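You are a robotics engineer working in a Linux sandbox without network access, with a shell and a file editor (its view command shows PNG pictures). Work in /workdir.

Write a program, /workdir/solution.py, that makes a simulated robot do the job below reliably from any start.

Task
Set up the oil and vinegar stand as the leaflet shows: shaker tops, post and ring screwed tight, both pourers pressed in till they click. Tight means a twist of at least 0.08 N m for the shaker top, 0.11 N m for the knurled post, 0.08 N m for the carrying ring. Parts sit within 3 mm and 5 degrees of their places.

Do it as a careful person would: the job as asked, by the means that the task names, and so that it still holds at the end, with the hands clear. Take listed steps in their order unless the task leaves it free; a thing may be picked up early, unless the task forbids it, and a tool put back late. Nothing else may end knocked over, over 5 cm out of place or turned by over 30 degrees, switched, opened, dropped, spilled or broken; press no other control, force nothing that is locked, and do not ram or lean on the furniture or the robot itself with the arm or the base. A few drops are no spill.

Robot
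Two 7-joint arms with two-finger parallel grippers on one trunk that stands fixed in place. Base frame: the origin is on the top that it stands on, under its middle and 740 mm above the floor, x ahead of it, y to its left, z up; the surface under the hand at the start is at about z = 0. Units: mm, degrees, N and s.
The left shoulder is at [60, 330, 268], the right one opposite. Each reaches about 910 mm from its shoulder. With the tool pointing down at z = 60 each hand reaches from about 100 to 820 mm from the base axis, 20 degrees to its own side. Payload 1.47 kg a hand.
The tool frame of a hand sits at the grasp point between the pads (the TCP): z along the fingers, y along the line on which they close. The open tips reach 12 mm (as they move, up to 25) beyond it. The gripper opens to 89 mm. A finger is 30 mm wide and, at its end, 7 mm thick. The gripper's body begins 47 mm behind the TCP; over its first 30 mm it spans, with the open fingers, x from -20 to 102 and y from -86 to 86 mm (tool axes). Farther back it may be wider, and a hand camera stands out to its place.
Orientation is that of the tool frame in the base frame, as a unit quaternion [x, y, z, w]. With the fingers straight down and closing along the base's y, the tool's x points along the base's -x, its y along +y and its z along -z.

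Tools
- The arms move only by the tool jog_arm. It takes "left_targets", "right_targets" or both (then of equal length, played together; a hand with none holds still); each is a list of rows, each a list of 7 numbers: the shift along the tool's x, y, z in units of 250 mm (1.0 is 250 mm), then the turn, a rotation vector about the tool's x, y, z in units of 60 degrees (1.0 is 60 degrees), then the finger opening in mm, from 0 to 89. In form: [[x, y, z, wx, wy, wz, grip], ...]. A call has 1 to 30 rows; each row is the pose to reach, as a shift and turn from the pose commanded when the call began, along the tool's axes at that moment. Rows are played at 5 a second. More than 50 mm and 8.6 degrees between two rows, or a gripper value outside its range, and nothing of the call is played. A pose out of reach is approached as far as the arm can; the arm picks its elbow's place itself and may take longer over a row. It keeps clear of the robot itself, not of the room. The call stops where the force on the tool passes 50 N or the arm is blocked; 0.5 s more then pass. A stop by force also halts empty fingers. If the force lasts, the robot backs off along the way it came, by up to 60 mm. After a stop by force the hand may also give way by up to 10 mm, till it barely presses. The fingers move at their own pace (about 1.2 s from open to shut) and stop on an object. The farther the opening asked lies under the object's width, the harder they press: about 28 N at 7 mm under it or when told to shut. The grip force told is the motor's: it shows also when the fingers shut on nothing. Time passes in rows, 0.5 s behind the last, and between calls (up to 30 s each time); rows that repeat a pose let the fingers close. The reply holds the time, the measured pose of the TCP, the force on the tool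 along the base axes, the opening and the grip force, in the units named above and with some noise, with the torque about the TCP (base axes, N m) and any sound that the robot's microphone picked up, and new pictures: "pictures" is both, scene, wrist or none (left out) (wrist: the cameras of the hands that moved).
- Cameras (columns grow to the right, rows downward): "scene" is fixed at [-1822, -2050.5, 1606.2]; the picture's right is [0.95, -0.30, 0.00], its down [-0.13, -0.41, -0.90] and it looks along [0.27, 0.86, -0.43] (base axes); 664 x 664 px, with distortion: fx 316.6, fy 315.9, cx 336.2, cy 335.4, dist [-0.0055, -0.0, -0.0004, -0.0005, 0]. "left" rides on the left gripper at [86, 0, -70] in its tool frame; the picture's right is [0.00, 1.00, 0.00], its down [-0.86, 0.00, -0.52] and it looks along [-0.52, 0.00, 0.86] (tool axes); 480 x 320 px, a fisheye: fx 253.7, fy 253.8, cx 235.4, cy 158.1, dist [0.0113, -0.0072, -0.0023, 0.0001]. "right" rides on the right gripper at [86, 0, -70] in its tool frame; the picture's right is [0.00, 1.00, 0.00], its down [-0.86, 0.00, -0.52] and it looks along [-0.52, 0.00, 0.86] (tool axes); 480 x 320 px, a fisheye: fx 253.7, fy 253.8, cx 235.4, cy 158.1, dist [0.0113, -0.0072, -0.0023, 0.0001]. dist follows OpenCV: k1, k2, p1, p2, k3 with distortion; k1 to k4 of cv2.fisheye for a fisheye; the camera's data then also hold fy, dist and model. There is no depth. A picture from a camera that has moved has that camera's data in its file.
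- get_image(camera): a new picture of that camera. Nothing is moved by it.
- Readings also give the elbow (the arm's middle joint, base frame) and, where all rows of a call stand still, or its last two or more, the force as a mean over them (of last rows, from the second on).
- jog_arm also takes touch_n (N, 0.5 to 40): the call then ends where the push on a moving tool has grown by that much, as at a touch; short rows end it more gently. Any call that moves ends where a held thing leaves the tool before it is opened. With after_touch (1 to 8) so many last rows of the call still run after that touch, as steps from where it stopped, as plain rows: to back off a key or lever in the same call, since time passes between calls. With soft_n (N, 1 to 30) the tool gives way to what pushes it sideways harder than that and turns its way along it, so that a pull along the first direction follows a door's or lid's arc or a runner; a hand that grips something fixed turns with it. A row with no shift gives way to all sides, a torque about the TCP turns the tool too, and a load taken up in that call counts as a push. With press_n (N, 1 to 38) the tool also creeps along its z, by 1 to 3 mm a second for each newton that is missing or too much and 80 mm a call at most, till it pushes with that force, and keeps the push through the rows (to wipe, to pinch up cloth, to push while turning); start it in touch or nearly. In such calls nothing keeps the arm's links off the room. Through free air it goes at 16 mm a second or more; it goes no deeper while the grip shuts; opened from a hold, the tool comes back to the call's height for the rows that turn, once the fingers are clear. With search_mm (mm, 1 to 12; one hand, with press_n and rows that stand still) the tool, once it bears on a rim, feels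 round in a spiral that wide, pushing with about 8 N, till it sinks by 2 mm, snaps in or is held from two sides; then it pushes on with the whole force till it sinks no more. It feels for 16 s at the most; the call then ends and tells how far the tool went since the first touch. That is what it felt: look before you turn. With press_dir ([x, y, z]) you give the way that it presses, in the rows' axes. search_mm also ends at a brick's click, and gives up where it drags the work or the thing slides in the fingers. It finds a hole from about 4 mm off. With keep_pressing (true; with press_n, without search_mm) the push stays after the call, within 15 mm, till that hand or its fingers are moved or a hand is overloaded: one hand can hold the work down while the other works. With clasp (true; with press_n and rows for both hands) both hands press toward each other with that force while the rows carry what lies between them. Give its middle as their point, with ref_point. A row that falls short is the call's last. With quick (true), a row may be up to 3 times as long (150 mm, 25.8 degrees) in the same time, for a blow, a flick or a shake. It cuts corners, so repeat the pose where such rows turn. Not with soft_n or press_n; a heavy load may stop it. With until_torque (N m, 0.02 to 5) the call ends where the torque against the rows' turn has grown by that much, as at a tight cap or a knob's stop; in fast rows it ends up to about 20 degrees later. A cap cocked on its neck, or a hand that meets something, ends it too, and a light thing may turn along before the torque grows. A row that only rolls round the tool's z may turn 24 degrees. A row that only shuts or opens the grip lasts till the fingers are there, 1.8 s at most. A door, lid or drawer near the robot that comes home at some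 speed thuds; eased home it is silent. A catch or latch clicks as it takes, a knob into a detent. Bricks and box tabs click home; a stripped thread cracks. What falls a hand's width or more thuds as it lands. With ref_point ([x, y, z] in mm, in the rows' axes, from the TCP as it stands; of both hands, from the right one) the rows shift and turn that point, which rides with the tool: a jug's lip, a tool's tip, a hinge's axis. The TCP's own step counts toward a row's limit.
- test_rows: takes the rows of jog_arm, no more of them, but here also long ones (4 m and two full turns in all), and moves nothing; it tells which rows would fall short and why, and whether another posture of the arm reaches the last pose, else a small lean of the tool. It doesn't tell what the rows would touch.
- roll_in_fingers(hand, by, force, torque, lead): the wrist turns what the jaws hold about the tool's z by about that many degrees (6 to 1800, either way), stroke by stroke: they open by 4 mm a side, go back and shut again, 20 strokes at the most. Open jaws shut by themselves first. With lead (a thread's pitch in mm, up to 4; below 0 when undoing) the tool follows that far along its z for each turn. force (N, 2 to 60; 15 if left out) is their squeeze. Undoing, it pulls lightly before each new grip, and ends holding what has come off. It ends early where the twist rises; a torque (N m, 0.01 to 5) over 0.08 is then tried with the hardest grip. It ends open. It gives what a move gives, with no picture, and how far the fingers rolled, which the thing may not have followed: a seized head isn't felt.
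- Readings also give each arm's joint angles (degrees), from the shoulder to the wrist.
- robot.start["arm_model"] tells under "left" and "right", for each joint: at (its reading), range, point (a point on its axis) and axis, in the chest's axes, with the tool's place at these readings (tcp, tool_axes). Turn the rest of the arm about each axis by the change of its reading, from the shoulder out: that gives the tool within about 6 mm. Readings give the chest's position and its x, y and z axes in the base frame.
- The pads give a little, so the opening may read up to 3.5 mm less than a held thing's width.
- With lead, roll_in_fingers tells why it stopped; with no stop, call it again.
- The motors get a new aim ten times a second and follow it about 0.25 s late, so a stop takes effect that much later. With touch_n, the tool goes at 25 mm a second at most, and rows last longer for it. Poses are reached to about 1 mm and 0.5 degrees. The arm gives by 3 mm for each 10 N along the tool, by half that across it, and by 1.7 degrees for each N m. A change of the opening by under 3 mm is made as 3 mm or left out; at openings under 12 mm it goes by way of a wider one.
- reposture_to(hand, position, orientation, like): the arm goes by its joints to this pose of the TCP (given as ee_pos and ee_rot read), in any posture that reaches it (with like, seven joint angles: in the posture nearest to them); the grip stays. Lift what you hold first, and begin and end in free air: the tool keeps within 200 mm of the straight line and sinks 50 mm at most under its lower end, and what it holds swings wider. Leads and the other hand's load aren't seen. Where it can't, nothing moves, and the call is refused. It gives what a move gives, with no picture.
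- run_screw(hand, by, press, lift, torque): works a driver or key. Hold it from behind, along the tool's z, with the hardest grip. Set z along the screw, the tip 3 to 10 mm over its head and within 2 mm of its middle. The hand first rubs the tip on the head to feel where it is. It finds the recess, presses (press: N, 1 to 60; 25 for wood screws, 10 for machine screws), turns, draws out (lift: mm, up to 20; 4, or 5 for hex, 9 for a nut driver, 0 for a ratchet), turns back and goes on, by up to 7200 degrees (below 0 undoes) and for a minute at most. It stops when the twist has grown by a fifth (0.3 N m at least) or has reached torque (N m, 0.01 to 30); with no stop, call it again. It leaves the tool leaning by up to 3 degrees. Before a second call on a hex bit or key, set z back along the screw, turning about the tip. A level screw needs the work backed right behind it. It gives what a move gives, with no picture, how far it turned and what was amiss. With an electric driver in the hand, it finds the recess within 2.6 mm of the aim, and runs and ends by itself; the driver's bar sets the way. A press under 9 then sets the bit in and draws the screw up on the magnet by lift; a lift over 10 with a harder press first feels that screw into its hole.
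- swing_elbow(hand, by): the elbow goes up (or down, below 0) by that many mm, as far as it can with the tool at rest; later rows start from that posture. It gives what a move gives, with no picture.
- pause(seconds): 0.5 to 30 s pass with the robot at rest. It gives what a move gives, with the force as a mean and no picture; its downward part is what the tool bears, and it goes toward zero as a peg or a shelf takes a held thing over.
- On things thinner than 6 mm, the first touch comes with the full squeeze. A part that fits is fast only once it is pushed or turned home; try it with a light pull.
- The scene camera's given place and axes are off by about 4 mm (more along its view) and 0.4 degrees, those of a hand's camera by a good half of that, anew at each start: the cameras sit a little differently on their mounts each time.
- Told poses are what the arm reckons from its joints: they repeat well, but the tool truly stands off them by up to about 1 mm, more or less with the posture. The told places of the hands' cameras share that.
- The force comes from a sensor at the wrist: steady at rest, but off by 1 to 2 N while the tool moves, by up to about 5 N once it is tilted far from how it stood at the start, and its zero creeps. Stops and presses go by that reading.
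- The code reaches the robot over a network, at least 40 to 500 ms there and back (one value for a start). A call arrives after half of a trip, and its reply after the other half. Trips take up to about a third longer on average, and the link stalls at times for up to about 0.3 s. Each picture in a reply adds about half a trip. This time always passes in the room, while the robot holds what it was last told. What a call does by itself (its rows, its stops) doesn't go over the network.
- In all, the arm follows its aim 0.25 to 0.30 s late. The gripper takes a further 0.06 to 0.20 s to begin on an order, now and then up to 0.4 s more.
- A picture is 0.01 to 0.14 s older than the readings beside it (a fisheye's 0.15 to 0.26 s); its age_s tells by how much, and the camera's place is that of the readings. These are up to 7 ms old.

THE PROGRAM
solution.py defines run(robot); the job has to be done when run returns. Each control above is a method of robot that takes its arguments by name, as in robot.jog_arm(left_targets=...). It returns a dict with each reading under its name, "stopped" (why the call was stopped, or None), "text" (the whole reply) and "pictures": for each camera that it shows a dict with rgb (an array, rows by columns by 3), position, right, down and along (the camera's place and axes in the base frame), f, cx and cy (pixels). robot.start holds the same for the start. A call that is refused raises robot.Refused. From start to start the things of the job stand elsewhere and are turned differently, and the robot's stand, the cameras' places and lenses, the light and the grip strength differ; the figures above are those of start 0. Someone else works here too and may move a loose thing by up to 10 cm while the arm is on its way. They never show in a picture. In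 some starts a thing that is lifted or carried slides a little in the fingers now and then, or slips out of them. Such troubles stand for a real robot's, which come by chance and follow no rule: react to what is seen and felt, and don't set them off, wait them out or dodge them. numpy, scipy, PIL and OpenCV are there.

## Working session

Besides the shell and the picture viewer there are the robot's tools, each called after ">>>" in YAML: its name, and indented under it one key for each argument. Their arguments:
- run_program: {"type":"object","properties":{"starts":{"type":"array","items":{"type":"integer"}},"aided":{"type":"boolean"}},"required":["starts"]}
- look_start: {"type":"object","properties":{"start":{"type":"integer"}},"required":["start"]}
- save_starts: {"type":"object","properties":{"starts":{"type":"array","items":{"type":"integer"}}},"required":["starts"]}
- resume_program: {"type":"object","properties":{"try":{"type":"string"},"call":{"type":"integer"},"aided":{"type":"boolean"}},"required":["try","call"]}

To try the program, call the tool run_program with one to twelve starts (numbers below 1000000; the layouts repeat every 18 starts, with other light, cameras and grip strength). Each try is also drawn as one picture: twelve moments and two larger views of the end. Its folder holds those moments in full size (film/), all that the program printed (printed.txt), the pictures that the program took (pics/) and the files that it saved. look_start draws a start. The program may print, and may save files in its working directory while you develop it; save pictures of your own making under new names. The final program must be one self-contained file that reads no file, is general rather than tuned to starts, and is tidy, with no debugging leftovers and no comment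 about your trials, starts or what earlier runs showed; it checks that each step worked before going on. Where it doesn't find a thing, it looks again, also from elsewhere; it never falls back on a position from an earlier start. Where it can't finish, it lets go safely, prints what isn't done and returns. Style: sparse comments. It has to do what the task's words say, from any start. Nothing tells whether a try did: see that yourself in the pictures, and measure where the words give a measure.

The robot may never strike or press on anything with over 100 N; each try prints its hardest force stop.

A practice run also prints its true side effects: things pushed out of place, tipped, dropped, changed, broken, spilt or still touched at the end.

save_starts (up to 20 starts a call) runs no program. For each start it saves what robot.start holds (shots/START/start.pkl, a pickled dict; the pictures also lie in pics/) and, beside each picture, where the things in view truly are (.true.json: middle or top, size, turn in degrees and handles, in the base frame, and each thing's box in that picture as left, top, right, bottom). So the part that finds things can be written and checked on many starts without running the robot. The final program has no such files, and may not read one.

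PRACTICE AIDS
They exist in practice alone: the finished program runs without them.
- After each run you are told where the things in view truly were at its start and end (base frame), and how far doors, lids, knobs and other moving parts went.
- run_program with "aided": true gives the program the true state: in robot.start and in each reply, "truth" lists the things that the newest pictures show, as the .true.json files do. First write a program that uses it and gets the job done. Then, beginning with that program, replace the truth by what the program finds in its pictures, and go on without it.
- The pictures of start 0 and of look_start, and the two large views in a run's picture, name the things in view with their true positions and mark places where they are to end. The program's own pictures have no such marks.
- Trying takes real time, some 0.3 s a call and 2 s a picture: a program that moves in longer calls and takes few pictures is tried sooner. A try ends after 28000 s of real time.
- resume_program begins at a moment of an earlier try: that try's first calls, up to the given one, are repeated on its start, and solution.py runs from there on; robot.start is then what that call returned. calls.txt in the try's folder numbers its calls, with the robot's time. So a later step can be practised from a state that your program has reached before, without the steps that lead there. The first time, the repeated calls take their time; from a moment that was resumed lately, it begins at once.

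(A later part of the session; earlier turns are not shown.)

>>> run_program:
  starts: [17,8,16,18,19,20]
  aided: true

```text
start 17: the program ran to its end; ended at 684 s after 480 calls; force stops 0; side effects: ladoxydo post is still touched; picture: runs/039_start17/film.png
truly, at the start (base frame, mm): salt shaker middle [143.0, -167.0, 29.0], turned -116.0 degrees; pepper shaker middle [358.0, 21.0, 29.0], turned -27.0 degrees; oil bottle middle [387.0, -48.0, 58.0], turned -53.0 degrees; vinegar bottle middle [126.0, 42.0, 58.0], turned 34.0 degrees; shaker top middle [544.0, -220.0, 9.0], turned -61.0 degrees; shaker top middle [451.0, -133.0, 9.0], turned 172.0 degrees; knurled post middle [438.0, -219.0, 75.0], turned -45.0 degrees; carrying ring middle [569.0, -425.0, 7.0], turned -87.0 degrees; pourer middle [314.0, -351.0, 11.0], turned -97.0 degrees; pourer middle [425.0, -392.0, 11.0], turned 118.0 degrees; fittings block middle [481.0, -262.0, 10.0], turned -45.0 degrees; leaflet middle [468.0, 128.0, 133.0], turned -48.0 degrees; marble plinth middle [286.0, -138.0, 20.0], turned -45.0 degrees; water glass middle [930.0, -230.0, 45.0], turned -20.0 degrees
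truly, at the end (base frame, mm): salt shaker middle [229.0, -132.0, 49.0], turned -137.0 degrees; pepper shaker middle [292.0, -195.0, 49.0], turned -45.0 degrees; oil bottle middle [404.0, -14.0, 58.0], turned -57.0 degrees; vinegar bottle middle [126.0, 42.0, 58.0], turned 34.0 degrees; shaker top middle [229.0, -132.0, 77.0], turned 44.0 degrees; shaker top middle [292.0, -195.0, 77.0], turned -27.0 degrees; knurled post middle [307.0, -173.0, 121.0], turned 56.0 degrees; carrying ring middle [569.0, -425.0, 7.0], turned -87.0 degrees; pourer middle [314.0, -351.0, 11.0], turned -97.0 degrees; pourer middle [425.0, -392.0, 11.0], turned 118.0 degrees; marble plinth middle [286.0, -138.0, 20.0], turned -45.0 degrees; fittings block middle [481.0, -262.0, 10.0], turned -45.0 degrees; leaflet middle [468.0, 128.0, 133.0], turned -48.0 degrees
4.  -129.1   93.7] truth [337.0, -197.0, 27.0] -143.0 86 err [-43.   67.9  66.7]
41 the knurled post is not where it was
45 refound knurled post 4 0.78 [ 336.1 -196.7   25.9] 86.0 truth [337.0, -197.0, 27.0] -143.0 86 err [-0.9  0.3 -1.1]
45 lose knurled post in plan_grasp [ 336.1 -196.7   25.9] truth [337.0, -197.0, 27.0] -143.0 86 err [-0.9  0.3 -1.1]
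45 no way to take hold of the knurled post
49 refound knurled post 4 0.69 [ 341.2 -200.3   26. ] 89.0 truth [337.0, -197.0, 27.0] -143.0 86 err [ 4.2 -3.3 -1. ]
51 dabs knurled post 2
52 lose knurled post in check_seated [ 294.9 -129.3   93.8] truth [289.0, -173.0, 81.0] 18.0 147 err [ 5.9 43.7 12.8]
52 the knurled post is not where it was
56 refound knurled post 4 0.77 [ 289.4 -180.7   87.9] 31.0 truth [289.0, -173.0, 81.0] 18.0 147 err [ 0.4 -7.7  6.9]
56 BAD FIND knurled post 0.77 [ 289.4 -180.7   87.9] truth [289.0, -173.0, 81.0] 18.0 147 err [ 0.4 -7.7  6.9]
58 dabs knurled post 7
59 lose knurled post in check_seated [ 294.4 -130.1   93.5] truth [358.0, -43.0, 10.0] 27.0 90 err [-63.6 -87.1  83.5]
59 the knurled post is not where it was
61 refound knurled post 2 0.67 [354.2 -34.3   9.7] 89.0 truth [358.0, -43.0, 10.0] 27.0 90 err [-3.8  8.7 -0.3]
61 BAD FIND knurled post 0.67 [354.2 -34.3   9.7] truth [358.0, -43.0, 10.0] 27.0 90 err [-3.8  8.7 -0.3]
63 dabs knurled post 2
64 lose knurled post in check_seated [ 294.1 -130.1   93.9] truth [411.0, -50.0, 10.0] 71.0 90 err [-116.9  -80.1   83.9]
64 the knurled post is not where it was
66 refound knurled post 2 0.67 [418.  -52.5   9.7] 89.0 truth [411.0, -50.0, 10.0] 71.0 90 err [ 7.  -2.5 -0.3]
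68 dabs knurled post 6
68 the knurled post met no seat
68 reposture_to was refused: it found no way there; nothing moved
69 the knurled post met no seat
69 le "solution.py", line 1634, in attempt
    return action(*arguments)
  File "solution.py", line 1591, in advance
    self.stops = cell.resting_places(part)
                 ~~~~~~~~~~~~~~~~~~~^^^^^^
  File "solution.py", line 939, in resting_places
    return np.vstack(list(self.free_spots(part, [rest])))
           ~~~~~~~~~^^^^^^^^^^^^^^^^^^^^^^^^^^^^^^^^^^^^^
    return _nx.concatenate(arrs, 0, dtype=dtype, casting=casting)
           ~~~~~~~~~~~~~~~^^^^^^^^^^^^^^^^^^^^^^^^^^^^^^^^^^^^^^^
ValueError: need at least one array to concatenate

69 cpu 76.328470787

start 8: the program ran to its end; ended at 645 s after 407 calls; force stops 0; side effects: none; picture: runs/039_start8/film.png
truly, at the start (base frame, mm): salt shaker middle [199.0, 226.0, 29.0], turned 98.0 degrees; pepper shaker middle [171.0, -161.0, 29.0], turned 32.0 degrees; oil bottle middle [77.0, -105.0, 58.0], turned -68.0 degrees; vinegar bottle middle [101.0, 138.0, 58.0], turned 40.0 degrees; shaker top middle [394.0, 13.0, 9.0], turned -156.0 degrees; shaker top middle [544.0, -281.0, 9.0], turned -104.0 degrees; knurled post middle [415.0, -117.0, 75.0], turned -45.0 degrees; carrying ring middle [333.0, -223.0, 7.0], turned -67.0 degrees; pourer middle [485.0, -94.0, 11.0], turned -42.0 degrees; pourer middle [416.0, -201.0, 11.0], turned -37.0 degrees; leaflet middle [545.0, 126.0, 133.0], turned -58.0 degrees; fittings block middle [457.0, -159.0, 10.0], turned -45.0 degrees; marble plinth middle [251.0, -32.0, 20.0], turned -45.0 degrees
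truly, at the end (base frame, mm): salt shaker middle [194.0, -25.0, 49.0], turned 135.0 degrees; pepper shaker middle [258.0, -89.0, 49.0], turned 44.0 degrees; oil bottle middle [231.0, 30.0, 78.0], turned 53.0 degrees; vinegar bottle middle [313.0, -51.0, 78.0], turned 110.0 degrees; shaker top middle [258.0, -89.0, 77.0], turned 58.0 degrees; shaker top middle [194.0, -25.0, 77.0], turned 179.0 degrees; knurled post middle [260.0, -23.0, 90.0], turned -2.0 degrees; carrying ring middle [260.0, -23.0, 179.0], turned -45.0 degrees; pourer middle [313.0, -51.0, 151.0], turned -45.0 degrees; pourer middle [231.0, 30.0, 151.0], turned 160.0 degrees; leaflet middle [545.0, 126.0, 133.0], turned -58.0 degrees
10 dabs pepper shaker 3
38 lose pourer in pick [ 416.  -201.3   11. ] truth [416.0, -201.0, 11.0] -37.0 90 err [-0.  -0.3  0. ]
38 the pourer is not where it was
40 refound pourer 2 0.71 [ 331.5 -203.5   11. ] 90.0 truth [331.0, -204.0, 11.0] 64.0 90 err [0.5 0.5 0. ]
51 The stand is set up.
51 cpu 37.947089596

start 16: the program ran to its end; ended at 769 s after 386 calls; force stops 0; side effects: none; picture: runs/039_start16/film.png
truly, at the start (base frame, mm): salt shaker middle [804.0, -127.0, 29.0], turned 159.0 degrees; pepper shaker middle [750.0, -2.0, 29.0], turned -121.0 degrees; oil bottle middle [574.0, 184.0, 58.0], turned 34.0 degrees; vinegar bottle middle [631.0, -97.0, 58.0], turned -83.0 degrees; shaker top middle [506.0, 138.0, 9.0], turned 175.0 degrees; shaker top middle [285.0, -181.0, 9.0], turned -38.0 degrees; knurled post middle [269.0, -56.0, 75.0], turned -179.0 degrees; carrying ring middle [529.0, -140.0, 7.0], turned 77.0 degrees; pourer middle [252.0, 78.0, 11.0], turned -40.0 degrees; pourer middle [443.0, -174.0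, 11.0], turned -1.0 degrees; leaflet middle [559.0, -318.0, 133.0], turned 179.0 degrees; marble plinth middle [450.0, -5.0, 20.0], turned -180.0 degrees; fittings block middle [209.0, -57.0, 10.0], turned -179.0 degrees
truly, at the end (base frame, mm): salt shaker middle [495.0, 31.0, 49.0], turned 90.0 degrees; pepper shaker middle [405.0, 31.0, 49.0], turned -1.0 degrees; oil bottle middle [509.0, -35.0, 78.0], turned 77.0 degrees; vinegar bottle middle [392.0, -35.0, 78.0], turned -12.0 degrees; shaker top middle [495.0, 31.0, 77.0], turned -6.0 degrees; shaker top middle [405.0, 31.0, 77.0], turned 154.0 degrees; knurled post middle [450.0, -17.0, 90.0], turned -148.0 degrees; carrying ring middle [450.0, -17.0, 179.0], turned -5.0 degrees; pourer middle [509.0, -35.0, 151.0], turned -45.0 degrees; pourer middle [392.0, -35.0, 151.0], turned -164.0 degrees; leaflet middle [559.0, -318.0, 133.0], turned 179.0 degrees
49 The stand is set up.
49 cpu 39.706746018000004

start 18: the program ran to its end; ended at 818 s after 447 calls; force stops 0; side effects: none; picture: runs/039_start18/film.png
truly, at the start (base frame, mm): salt shaker middle [272.0, 148.0, 29.0], turned -31.0 degrees; pepper shaker middle [229.0, -221.0, 29.0], turned 173.0 degrees; oil bottle middle [418.0, 136.0, 58.0], turned -130.0 degrees; vinegar bottle middle [150.0, 120.0, 58.0], turned -165.0 degrees; shaker top middle [257.0, -326.0, 9.0], turned 134.0 degrees; shaker top middle [179.0, -341.0, 9.0], turned -79.0 degrees; knurled post middle [368.0, -246.0, 75.0], turned -91.0 degrees; carrying ring middle [440.0, -21.0, 7.0], turned -56.0 degrees; pourer middle [67.0, -185.0, 11.0], turned -88.0 degrees; pourer middle [124.0, -161.0, 11.0], turned 48.0 degrees; fittings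 block middle [367.0, -306.0, 10.0], turned -91.0 degrees; marble plinth middle [305.0, -50.0, 20.0], turned -90.0 degrees; leaflet middle [635.0, -140.0, 133.0], turned -100.0 degrees
truly, at the end (base frame, mm): salt shaker middle [270.0, -5.0, 49.0], turned 1.0 degrees; pepper shaker middle [269.0, -95.0, 49.0], turned 179.0 degrees; oil bottle middle [336.0, 8.0, 78.0], turned 143.0 degrees; vinegar bottle middle [335.0, -109.0, 78.0], turned -140.0 degrees; shaker top middle [269.0, -95.0, 77.0], turned -87.0 degrees; shaker top middle [270.0, -5.0, 77.0], turned 71.0 degrees; knurled post middle [317.0, -50.0, 90.0], turned -53.0 degrees; carrying ring middle [317.0, -50.0, 179.0], turned -89.0 degrees; pourer middle [335.0, -109.0, 151.0], turned 35.0 degrees; pourer middle [336.0, 8.0, 151.0], turned -158.0 degrees
39 lose pourer in look [ 125.1 -159.4   11. ] truth [67.0, -185.0, 11.0] -88.0 90 err [58.1 25.6  0. ]
56 The stand is set up.
56 cpu 39.870608932

start 19: the program ran to its end; ended at 704 s after 398 calls; force stops 0; side effects: none; picture: runs/039_start19/film.png
truly, at the start (base frame, mm): salt shaker middle [241.0, 56.0, 29.0], turned -151.0 degrees; pepper shaker middle [199.0, 108.0, 29.0], turned -60.0 degrees; oil bottle middle [27.0, 148.0, 58.0], turned -20.0 degrees; vinegar bottle middle [143.0, 48.0, 58.0], turned -103.0 degrees; shaker top middle [366.0, -253.0, 9.0], turned -34.0 degrees; shaker top middle [669.0, -63.0, 9.0], turned 92.0 degrees; knurled post middle [495.0, -181.0, 75.0], turned -54.0 degrees; carrying ring middle [208.0, -196.0, 7.0], turned -142.0 degrees; pourer middle [430.0, -17.0, 11.0], turned -145.0 degrees; pourer middle [395.0, -336.0, 11.0], turned 12.0 degrees; leaflet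 middle [474.0, 191.0, 133.0], turned -51.0 degrees; fittings block middle [530.0, -229.0, 10.0], turned -54.0 degrees; marble plinth middle [322.0, -102.0, 20.0], turned -45.0 degrees
truly, at the end (base frame, mm): salt shaker middle [265.0, -96.0, 49.0], turned -134.0 degrees; pepper shaker middle [328.0, -160.0, 49.0], turned -44.0 degrees; oil bottle middle [302.0, -40.0, 78.0], turned 159.0 degrees; vinegar bottle middle [385.0, -123.0, 78.0], turned -179.0 degrees; shaker top middle [265.0, -96.0, 77.0], turned 140.0 degrees; shaker top middle [328.0, -160.0, 77.0], turned -12.0 degrees; knurled post middle [331.0, -94.0, 90.0], turned -56.0 degrees; carrying ring middle [331.0, -94.0, 179.0], turned -47.0 degrees; pourer middle [302.0, -40.0, 151.0], turned 55.0 degrees; pourer middle [385.0, -123.0, 151.0], turned -30.0 degrees; leaflet middle [474.0, 191.0, 133.0], turned -51.0 degrees
38 lose pourer in pick [429.1 -18.6  11. ] truth [430.0, -17.0, 11.0] -145.0 90 err [-0.9 -1.6 -0. ]
38 the pourer is not where it was
40 refound pourer 2 0.8 [391.   33.4  11. ] 90.0 truth [392.0, 33.0, 11.0] 70.0 90 err [-1.   0.4  0. ]
51 The stand is set up.
51 cpu 38.021610502

start 20: the program ran to its end; ended at 712 s after 436 calls; force stops 0; side effects: none; picture: runs/039_start20/film.png
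truly, at the start (base frame, mm): salt shaker middle [464.0, -151.0, 29.0], turned -47.0 degrees; pepper shaker middle [757.0, 67.0, 29.0], turned -20.0 degrees; oil bottle middle [603.0, 94.0, 58.0], turned 79.0 degrees; vinegar bottle middle [772.0, -163.0, 58.0], turned 92.0 degrees; shaker top middle [320.0, 112.0, 9.0], turned 26.0 degrees; shaker top middle [95.0, 143.0, 9.0], turned -91.0 degrees; knurled post middle [267.0, -93.0, 75.0], turned -172.0 degrees; carrying ring middle [488.0, 142.0, 7.0], turned 97.0 degrees; pourer middle [287.0, -6.0, 11.0], turned 161.0 degrees; pourer middle [232.0, 11.0, 11.0], turned 95.0 degrees; leaflet middle [516.0, -364.0, 133.0], turned -178.0 degrees; marble plinth middle [450.0, -5.0, 20.0], turned -180.0 degrees; fittings block middle [208.0, -101.0, 10.0], turned -172.0 degrees
truly, at the end (base frame, mm): salt shaker middle [495.0, 31.0, 49.0], turned -1.0 degrees; pepper shaker middle [405.0, 31.0, 49.0], turned -89.0 degrees; oil bottle middle [509.0, -36.0, 78.0], turned 113.0 degrees; vinegar bottle middle [392.0, -34.0, 78.0], turned 93.0 degrees; shaker top middle [495.0, 31.0, 77.0], turned -107.0 degrees; shaker top middle [405.0, 31.0, 77.0], turned 78.0 degrees; knurled post middle [450.0, -17.0, 90.0], turned -142.0 degrees; carrying ring middle [450.0, -17.0, 179.0], turned -178.0 degrees; pourer middle [509.0, -36.0, 151.0], turned 45.0 degrees; pourer middle [392.0, -34.0, 151.0], turned -64.0 degrees; leaflet middle [516.0, -364.0, 133.0], turned -178.0 degrees
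28 stopped (left hand): the held thing left the tool; the commanded pose is now the measured one
28 lose carrying ring in back_off [445.8 184.8  90.9] truth [488.0, 142.0, 7.0] 97.0 98 err [-42.2  42.8  83.9]
30 refound carrying ring 2 0.78 [405.1 177.5   6.7] 98.0 truth [404.0, 178.0, 7.0] -109.0 98 err [ 1.1 -0.5 -0.3]
47 stopped (left hand): the held thing left the tool; the commanded pose is now the measured one
47 lose pourer in back_off [250.2 -17.2 144.7] truth [232.0, 11.0, 11.0] 95.0 90 err [ 18.2 -28.2 133.7]
49 refound pourer 2 0.78 [214.7 -33.4  11. ] 90.0 truth [214.0, -34.0, 11.0] -177.0 90 err [0.7 0.6 0. ]
55 The stand is set up.
55 cpu 42.051894282999996
```

```bash
cd /workdir && cat dev/log.sh; cat runs/039_start17/printed.txt | cut -c1-220 | head -60; cat dev/aid.py
```

```text
#!/bin/bash
# short form of a try's log: log.sh RUN [from-pattern] [lines]
f=$(ls -d /workdir/runs/$1)/log.txt
sed -e 's/ q \[[^]]*\]//' -e 's/ ([a-z]* hand)//' -e 's/the force on the tool changed.*/TOUCH/' -e 's/the torque grew.*/TORQUE/' -e 's/it sank and bears again, or is held from two sides; the */SANK /' -e 's/  */ /g' $f | awk -v p="$2" 'p=="" || index($0,p){on=1} on' | head -${3:-80} | cut -c1-190
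10 dabs pepper shaker 3
22 stopped (left hand): the held thing left the tool; the commanded pose is now the measured one
22 lose knurled post in back_off [ 340.9 -167.6  155.9] truth [438.0, -219.0, 75.0] -45.0 0 err [-97.1  51.4  80.9]
26 refound knurled post 4 0.85 [ 328.4 -189.4   26.4] 87.0 truth [328.0, -189.0, 28.0] 21.0 87 err [ 0.4 -0.4 -1.6]
26 lose knurled post in plan_grasp [ 328.4 -189.4   26.4] truth [328.0, -189.0, 28.0] 21.0 87 err [ 0.4 -0.4 -1.6]
26 no way to take hold of the knurled post
30 refound knurled post 4 0.8 [ 327.7 -188.9   25.9] 89.0 truth [328.0, -189.0, 28.0] 21.0 87 err [-0.3  0.1 -2.1]
30 lose knurled post in plan_grasp [ 327.7 -188.9   25.9] truth [328.0, -189.0, 28.0] 21.0 87 err [-0.3  0.1 -2.1]
30 no way to take hold of the knurled post
34 refound knurled post 4 0.77 [ 328.1 -189.    27.2] 86.0 truth [328.0, -189.0, 28.0] 21.0 87 err [ 0.1  0.  -0.8]
34 lose knurled post in plan_grasp [ 328.1 -189.    27.2] truth [328.0, -189.0, 28.0] 21.0 87 err [ 0.1  0.  -0.8]
34 no way to take hold of the knurled post
38 refound knurled post 4 0.66 [ 335.  -197.5   25.1] 93.0 truth [328.0, -189.0, 28.0] 21.0 87 err [ 7.  -8.5 -2.9]
38 BAD FIND knurled post 0.66 [ 335.  -197.5   25.1] truth [328.0, -189.0, 28.0] 21.0 87 err [ 7.  -8.5 -2.9]
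40 dabs knurled post 7
41 lose knurled post in check_seated [ 294.  -129.1   93.7] truth [337.0, -197.0, 27.0] -143.0 86 err [-43.   67.9  66.7]
41 the knurled post is not where it was
45 refound knurled post 4 0.78 [ 336.1 -196.7   25.9] 86.0 truth [337.0, -197.0, 27.0] -143.0 86 err [-0.9  0.3 -1.1]
45 lose knurled post in plan_grasp [ 336.1 -196.7   25.9] truth [337.0, -197.0, 27.0] -143.0 86 err [-0.9  0.3 -1.1]
45 no way to take hold of the knurled post
49 refound knurled post 4 0.69 [ 341.2 -200.3   26. ] 89.0 truth [337.0, -197.0, 27.0] -143.0 86 err [ 4.2 -3.3 -1. ]
51 dabs knurled post 2
52 lose knurled post in check_seated [ 294.9 -129.3   93.8] truth [289.0, -173.0, 81.0] 18.0 147 err [ 5.9 43.7 12.8]
52 the knurled post is not where it was
56 refound knurled post 4 0.77 [ 289.4 -180.7   87.9] 31.0 truth [289.0, -173.0, 81.0] 18.0 147 err [ 0.4 -7.7  6.9]
56 BAD FIND knurled post 0.77 [ 289.4 -180.7   87.9] truth [289.0, -173.0, 81.0] 18.0 147 err [ 0.4 -7.7  6.9]
58 dabs knurled post 7
59 lose knurled post in check_seated [ 294.4 -130.1   93.5] truth [358.0, -43.0, 10.0] 27.0 90 err [-63.6 -87.1  83.5]
59 the knurled post is not where it was
61 refound knurled post 2 0.67 [354.2 -34.3   9.7] 89.0 truth [358.0, -43.0, 10.0] 27.0 90 err [-3.8  8.7 -0.3]
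61 BAD FIND knurled post 0.67 [354.2 -34.3   9.7] truth [358.0, -43.0, 10.0] 27.0 90 err [-3.8  8.7 -0.3]
63 dabs knurled post 2
64 lose knurled post in check_seated [ 294.1 -130.1   93.9] truth [411.0, -50.0, 10.0] 71.0 90 err [-116.9  -80.1   83.9]
64 the knurled post is not where it was
66 refound knurled post 2 0.67 [418.  -52.5   9.7] 89.0 truth [411.0, -50.0, 10.0] 71.0 90 err [ 7.  -2.5 -0.3]
68 dabs knurled post 6
68 the knurled post met no seat
68 reposture_to was refused: it found no way there; nothing moved
69 the knurled post met no seat
69 le "solution.py", line 1634, in attempt
    return action(*arguments)
  File "solution.py", line 1591, in advance
    self.stops = cell.resting_places(part)
                 ~~~~~~~~~~~~~~~~~~~^^^^^^
  File "solution.py", line 939, in resting_places
    return np.vstack(list(self.free_spots(part, [rest])))
           ~~~~~~~~~^^^^^^^^^^^^^^^^^^^^^^^^^^^^^^^^^^^^^
    return _nx.concatenate(arrs, 0, dtype=dtype, casting=casting)
           ~~~~~~~~~~~~~~~^^^^^^^^^^^^^^^^^^^^^^^^^^^^^^^^^^^^^^^
ValueError: need at least one array to concatenate

69 cpu 76.328470787


# ======== dev aid
import pickle, time, traceback
np.set_printoptions(precision=1, suppress=True, linewidth=250)
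import builtins
LOG = open('log.txt', 'w')
def print(*a, **k):
    builtins.print(*a, file=LOG, flush=True)
    if not str(a[0]).startswith((' ', 'VIEW', 'screwed')): builtins.print(NV[0], *[str(x)[-700:] for x in a])
FITS = []; TRUTH = []; NV = [0]; T0 = time.process_time()
_call = Arm.call
def call(self, tool, **o):
    try: r = _call(self, tool, **o)
    except Trouble: print('  REFUSED', tool, np.round(self.joints), np.round(o.get('like', [])), np.round(o.get('position', []))); raise
    extra = {k: v for k, v in r.items() if not k.startswith(('left_', 'right_', 'chest', 'stopped', 'left joints', 'right joints')) and k not in ('text', 'pictures', 'truth', 'clock')}
    if tool != 'pause':
        rows = o.get(self.side + '_targets', [])
        print(f"  {r['clock']:.0f} {self.side[0]} {tool[:3]}{len(rows) or ''}", {k: v for k, v in o.items() if k in ('touch_n', 'until_torque', 'search_mm')} or '', self.pose[:3, 3], 'q', np.round(self.joints).astype(int), 'w', self.width, 'F', self.read('wrist_force'), 'Tz %.2f' % self.read('wrist_torque')[2], (r['stopped'] or '').replace('stopped in ', '')[:75], extra or '')
    return r
Arm.call = call
_take = Sight.take_in
def take_in(self, arm, p):
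    v = _take(self, arm, p); v.truth = list(TRUTH); v.n = NV[0]
    import sys
    if sys._getframe(1).f_code.co_name != 'look': return v
    NV[0] += 1; v.n = NV[0]; why = sys._getframe(2).f_code.co_name; why = sys._getframe(3).f_code.co_name if why == 'look_round' else why
    print('VIEW', v.n, why, arm.side, 'cpu %.0f' % (time.process_time() - T0))
    pickle.dump(dict(picture={**p, 'rgb': cv2.imencode('.png', p['rgb'])[1]}, pose=v.pose, tcp=arm.pose, side=arm.side, why=why, truth=v.truth, width=arm.width,
                     blockers=[(b.name, b.solids, b.pose) for b in v.blockers], things=[(t.name, t.pose, getattr(t.host, 'name', getattr(t.host, 'side', None))) for t in self.cell.things]), open(f'v{v.n:03d}.pkl', 'wb'))
    return v
Sight.take_in = take_in
def vs_truth(thing, truth):
    ts = [t for t in truth if thing.name in t['name']]
    if not ts: return ''
    t = min(ts, key=lambda t: length(t['centre'] - thing.middle)); return f"truth {t['centre']} {t['yaw']} {t['tilt']} err {thing.middle - t['centre'] if thing.name != 'leaflet' else (thing.pose - true_pose(t))[:3, 3]}"
_verify = Sight.verify
def verify(self, *a):
    QUIET[0] = True; r = _verify(self, *a); QUIET[0] = False; return r
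Sight.verify = verify
_adopt = Sight.adopt
def adopt(self, thing, support, pose):
    r = _adopt(self, thing, support, pose)
    if r:
        msg = vs_truth(thing, [t for e in self.evidence[::-1] for t in e.view.truth]); u = round(support, 2)
        print('refound' if thing.handled else '  found', thing.name, len(self.evidence), u, thing.middle, np.round(angle_between(thing.pose[:3, 2], UP)), msg)
        ts = [length(t['centre'] - thing.middle) for e in self.evidence for t in e.view.truth if thing.name in t['name']]
        if ts and min(ts) > (40 if thing.name == 'leaflet' else 8) and thing.name != 'plinth': print('BAD FIND', thing.name, u, thing.middle, msg)
    return r
Sight.adopt = adopt
_lower = Job.lower
def lower(self, arm, seat, *a):
    h = _lower(self, arm, seat, *a); print('  dab', arm.load.name, 'h %.1f' % h, 'fit %.1f' % (arm.load.pose - seat)[2, 3]); DAB[0] += 1; return h
Job.lower = lower
DAB = [0]
_dab = Job.dab_in
def dab_in(self, arm, *a):
    DAB[0] = 0
    try: _dab(self, arm, *a)
    finally:
        if DAB[0] > 1: print('dabs', arm.load.name, DAB[0])
Job.dab_in = dab_in
_lose = Sight.lose
def lose(self, thing):
    import sys
    print('lose', thing.name, 'in', sys._getframe(1).f_code.co_name, thing.middle, vs_truth(thing, TRUTH)); return _lose(self, thing)
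Sight.lose = lose
_screw = Job.screw
def screw(self, part):
    try: _screw(self, part)
    finally: print('screwed', part.name, part.turned)
Job.screw = screw
_fit = fit
def fit(thing, views, sigma, pivot=None, others=()):
    if thing.name != 'fingers' and not QUIET[0]:
        FITS.append(dict(view=views[-1].n, name=thing.name, solids=thing.solids, before=thing.pose, sigma=sigma, pivot=pivot, others=[(o.name, o.pose) for o in others], held=isinstance(thing.host, Arm))); pickle.dump(FITS, open('fits.pkl', 'wb'))
    before = thing.pose; u = _fit(thing, views, sigma, pivot, others); d = thing.pose @ inv(before)
    if thing.name == 'fingers': print('    cal', round(u, 2), thing.pose[:3, 3]); return u
    if not QUIET[0]:
        msg = vs_truth(thing, views[-1].truth)
        print('    fit', thing.name, round(u, 2), 'moved', thing.pose[:3, 3] - before[:3, 3], turn_of(d), msg)
    return u
QUIET = [False]
_run = run
def run(robot):
    _get = robot.get_image
    def get_image(**k):
        r = _get(**k); TRUTH[:] = r.get('truth') or []; return r
    robot.get_image = get_image
    try: _run(robot)
    except Exception: print(traceback.format_exc())
    print('cpu', time.process_time() - T0)
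def true_pose(t):
    c, name = np.array(t['centre'], float), t['name']
    if 'leaflet' in name: return at(c[0], c[1], 0) @ rot_z(t['yaw']) @ Leaflet.rests[0]
    if t['tilt'] < 3 or not any(k in name for k in ('ring', 'pourer', 'bottle', 'shaker', 'post')):
        return at(c[0], c[1], t['foot_top_z'][0]) @ rot_z(t['yaw'])
    if 'ring' in name: return at(*c) @ rot_z(t['yaw'] - 90) @ rot_y(t['tilt']) @ rot_z(90) @ at(z=-28.3)
    return at(*c) @ rot_z(t['yaw'] + 180) @ rot_y(t['tilt']) @ at(z=-t['size'][2] / 2)
```

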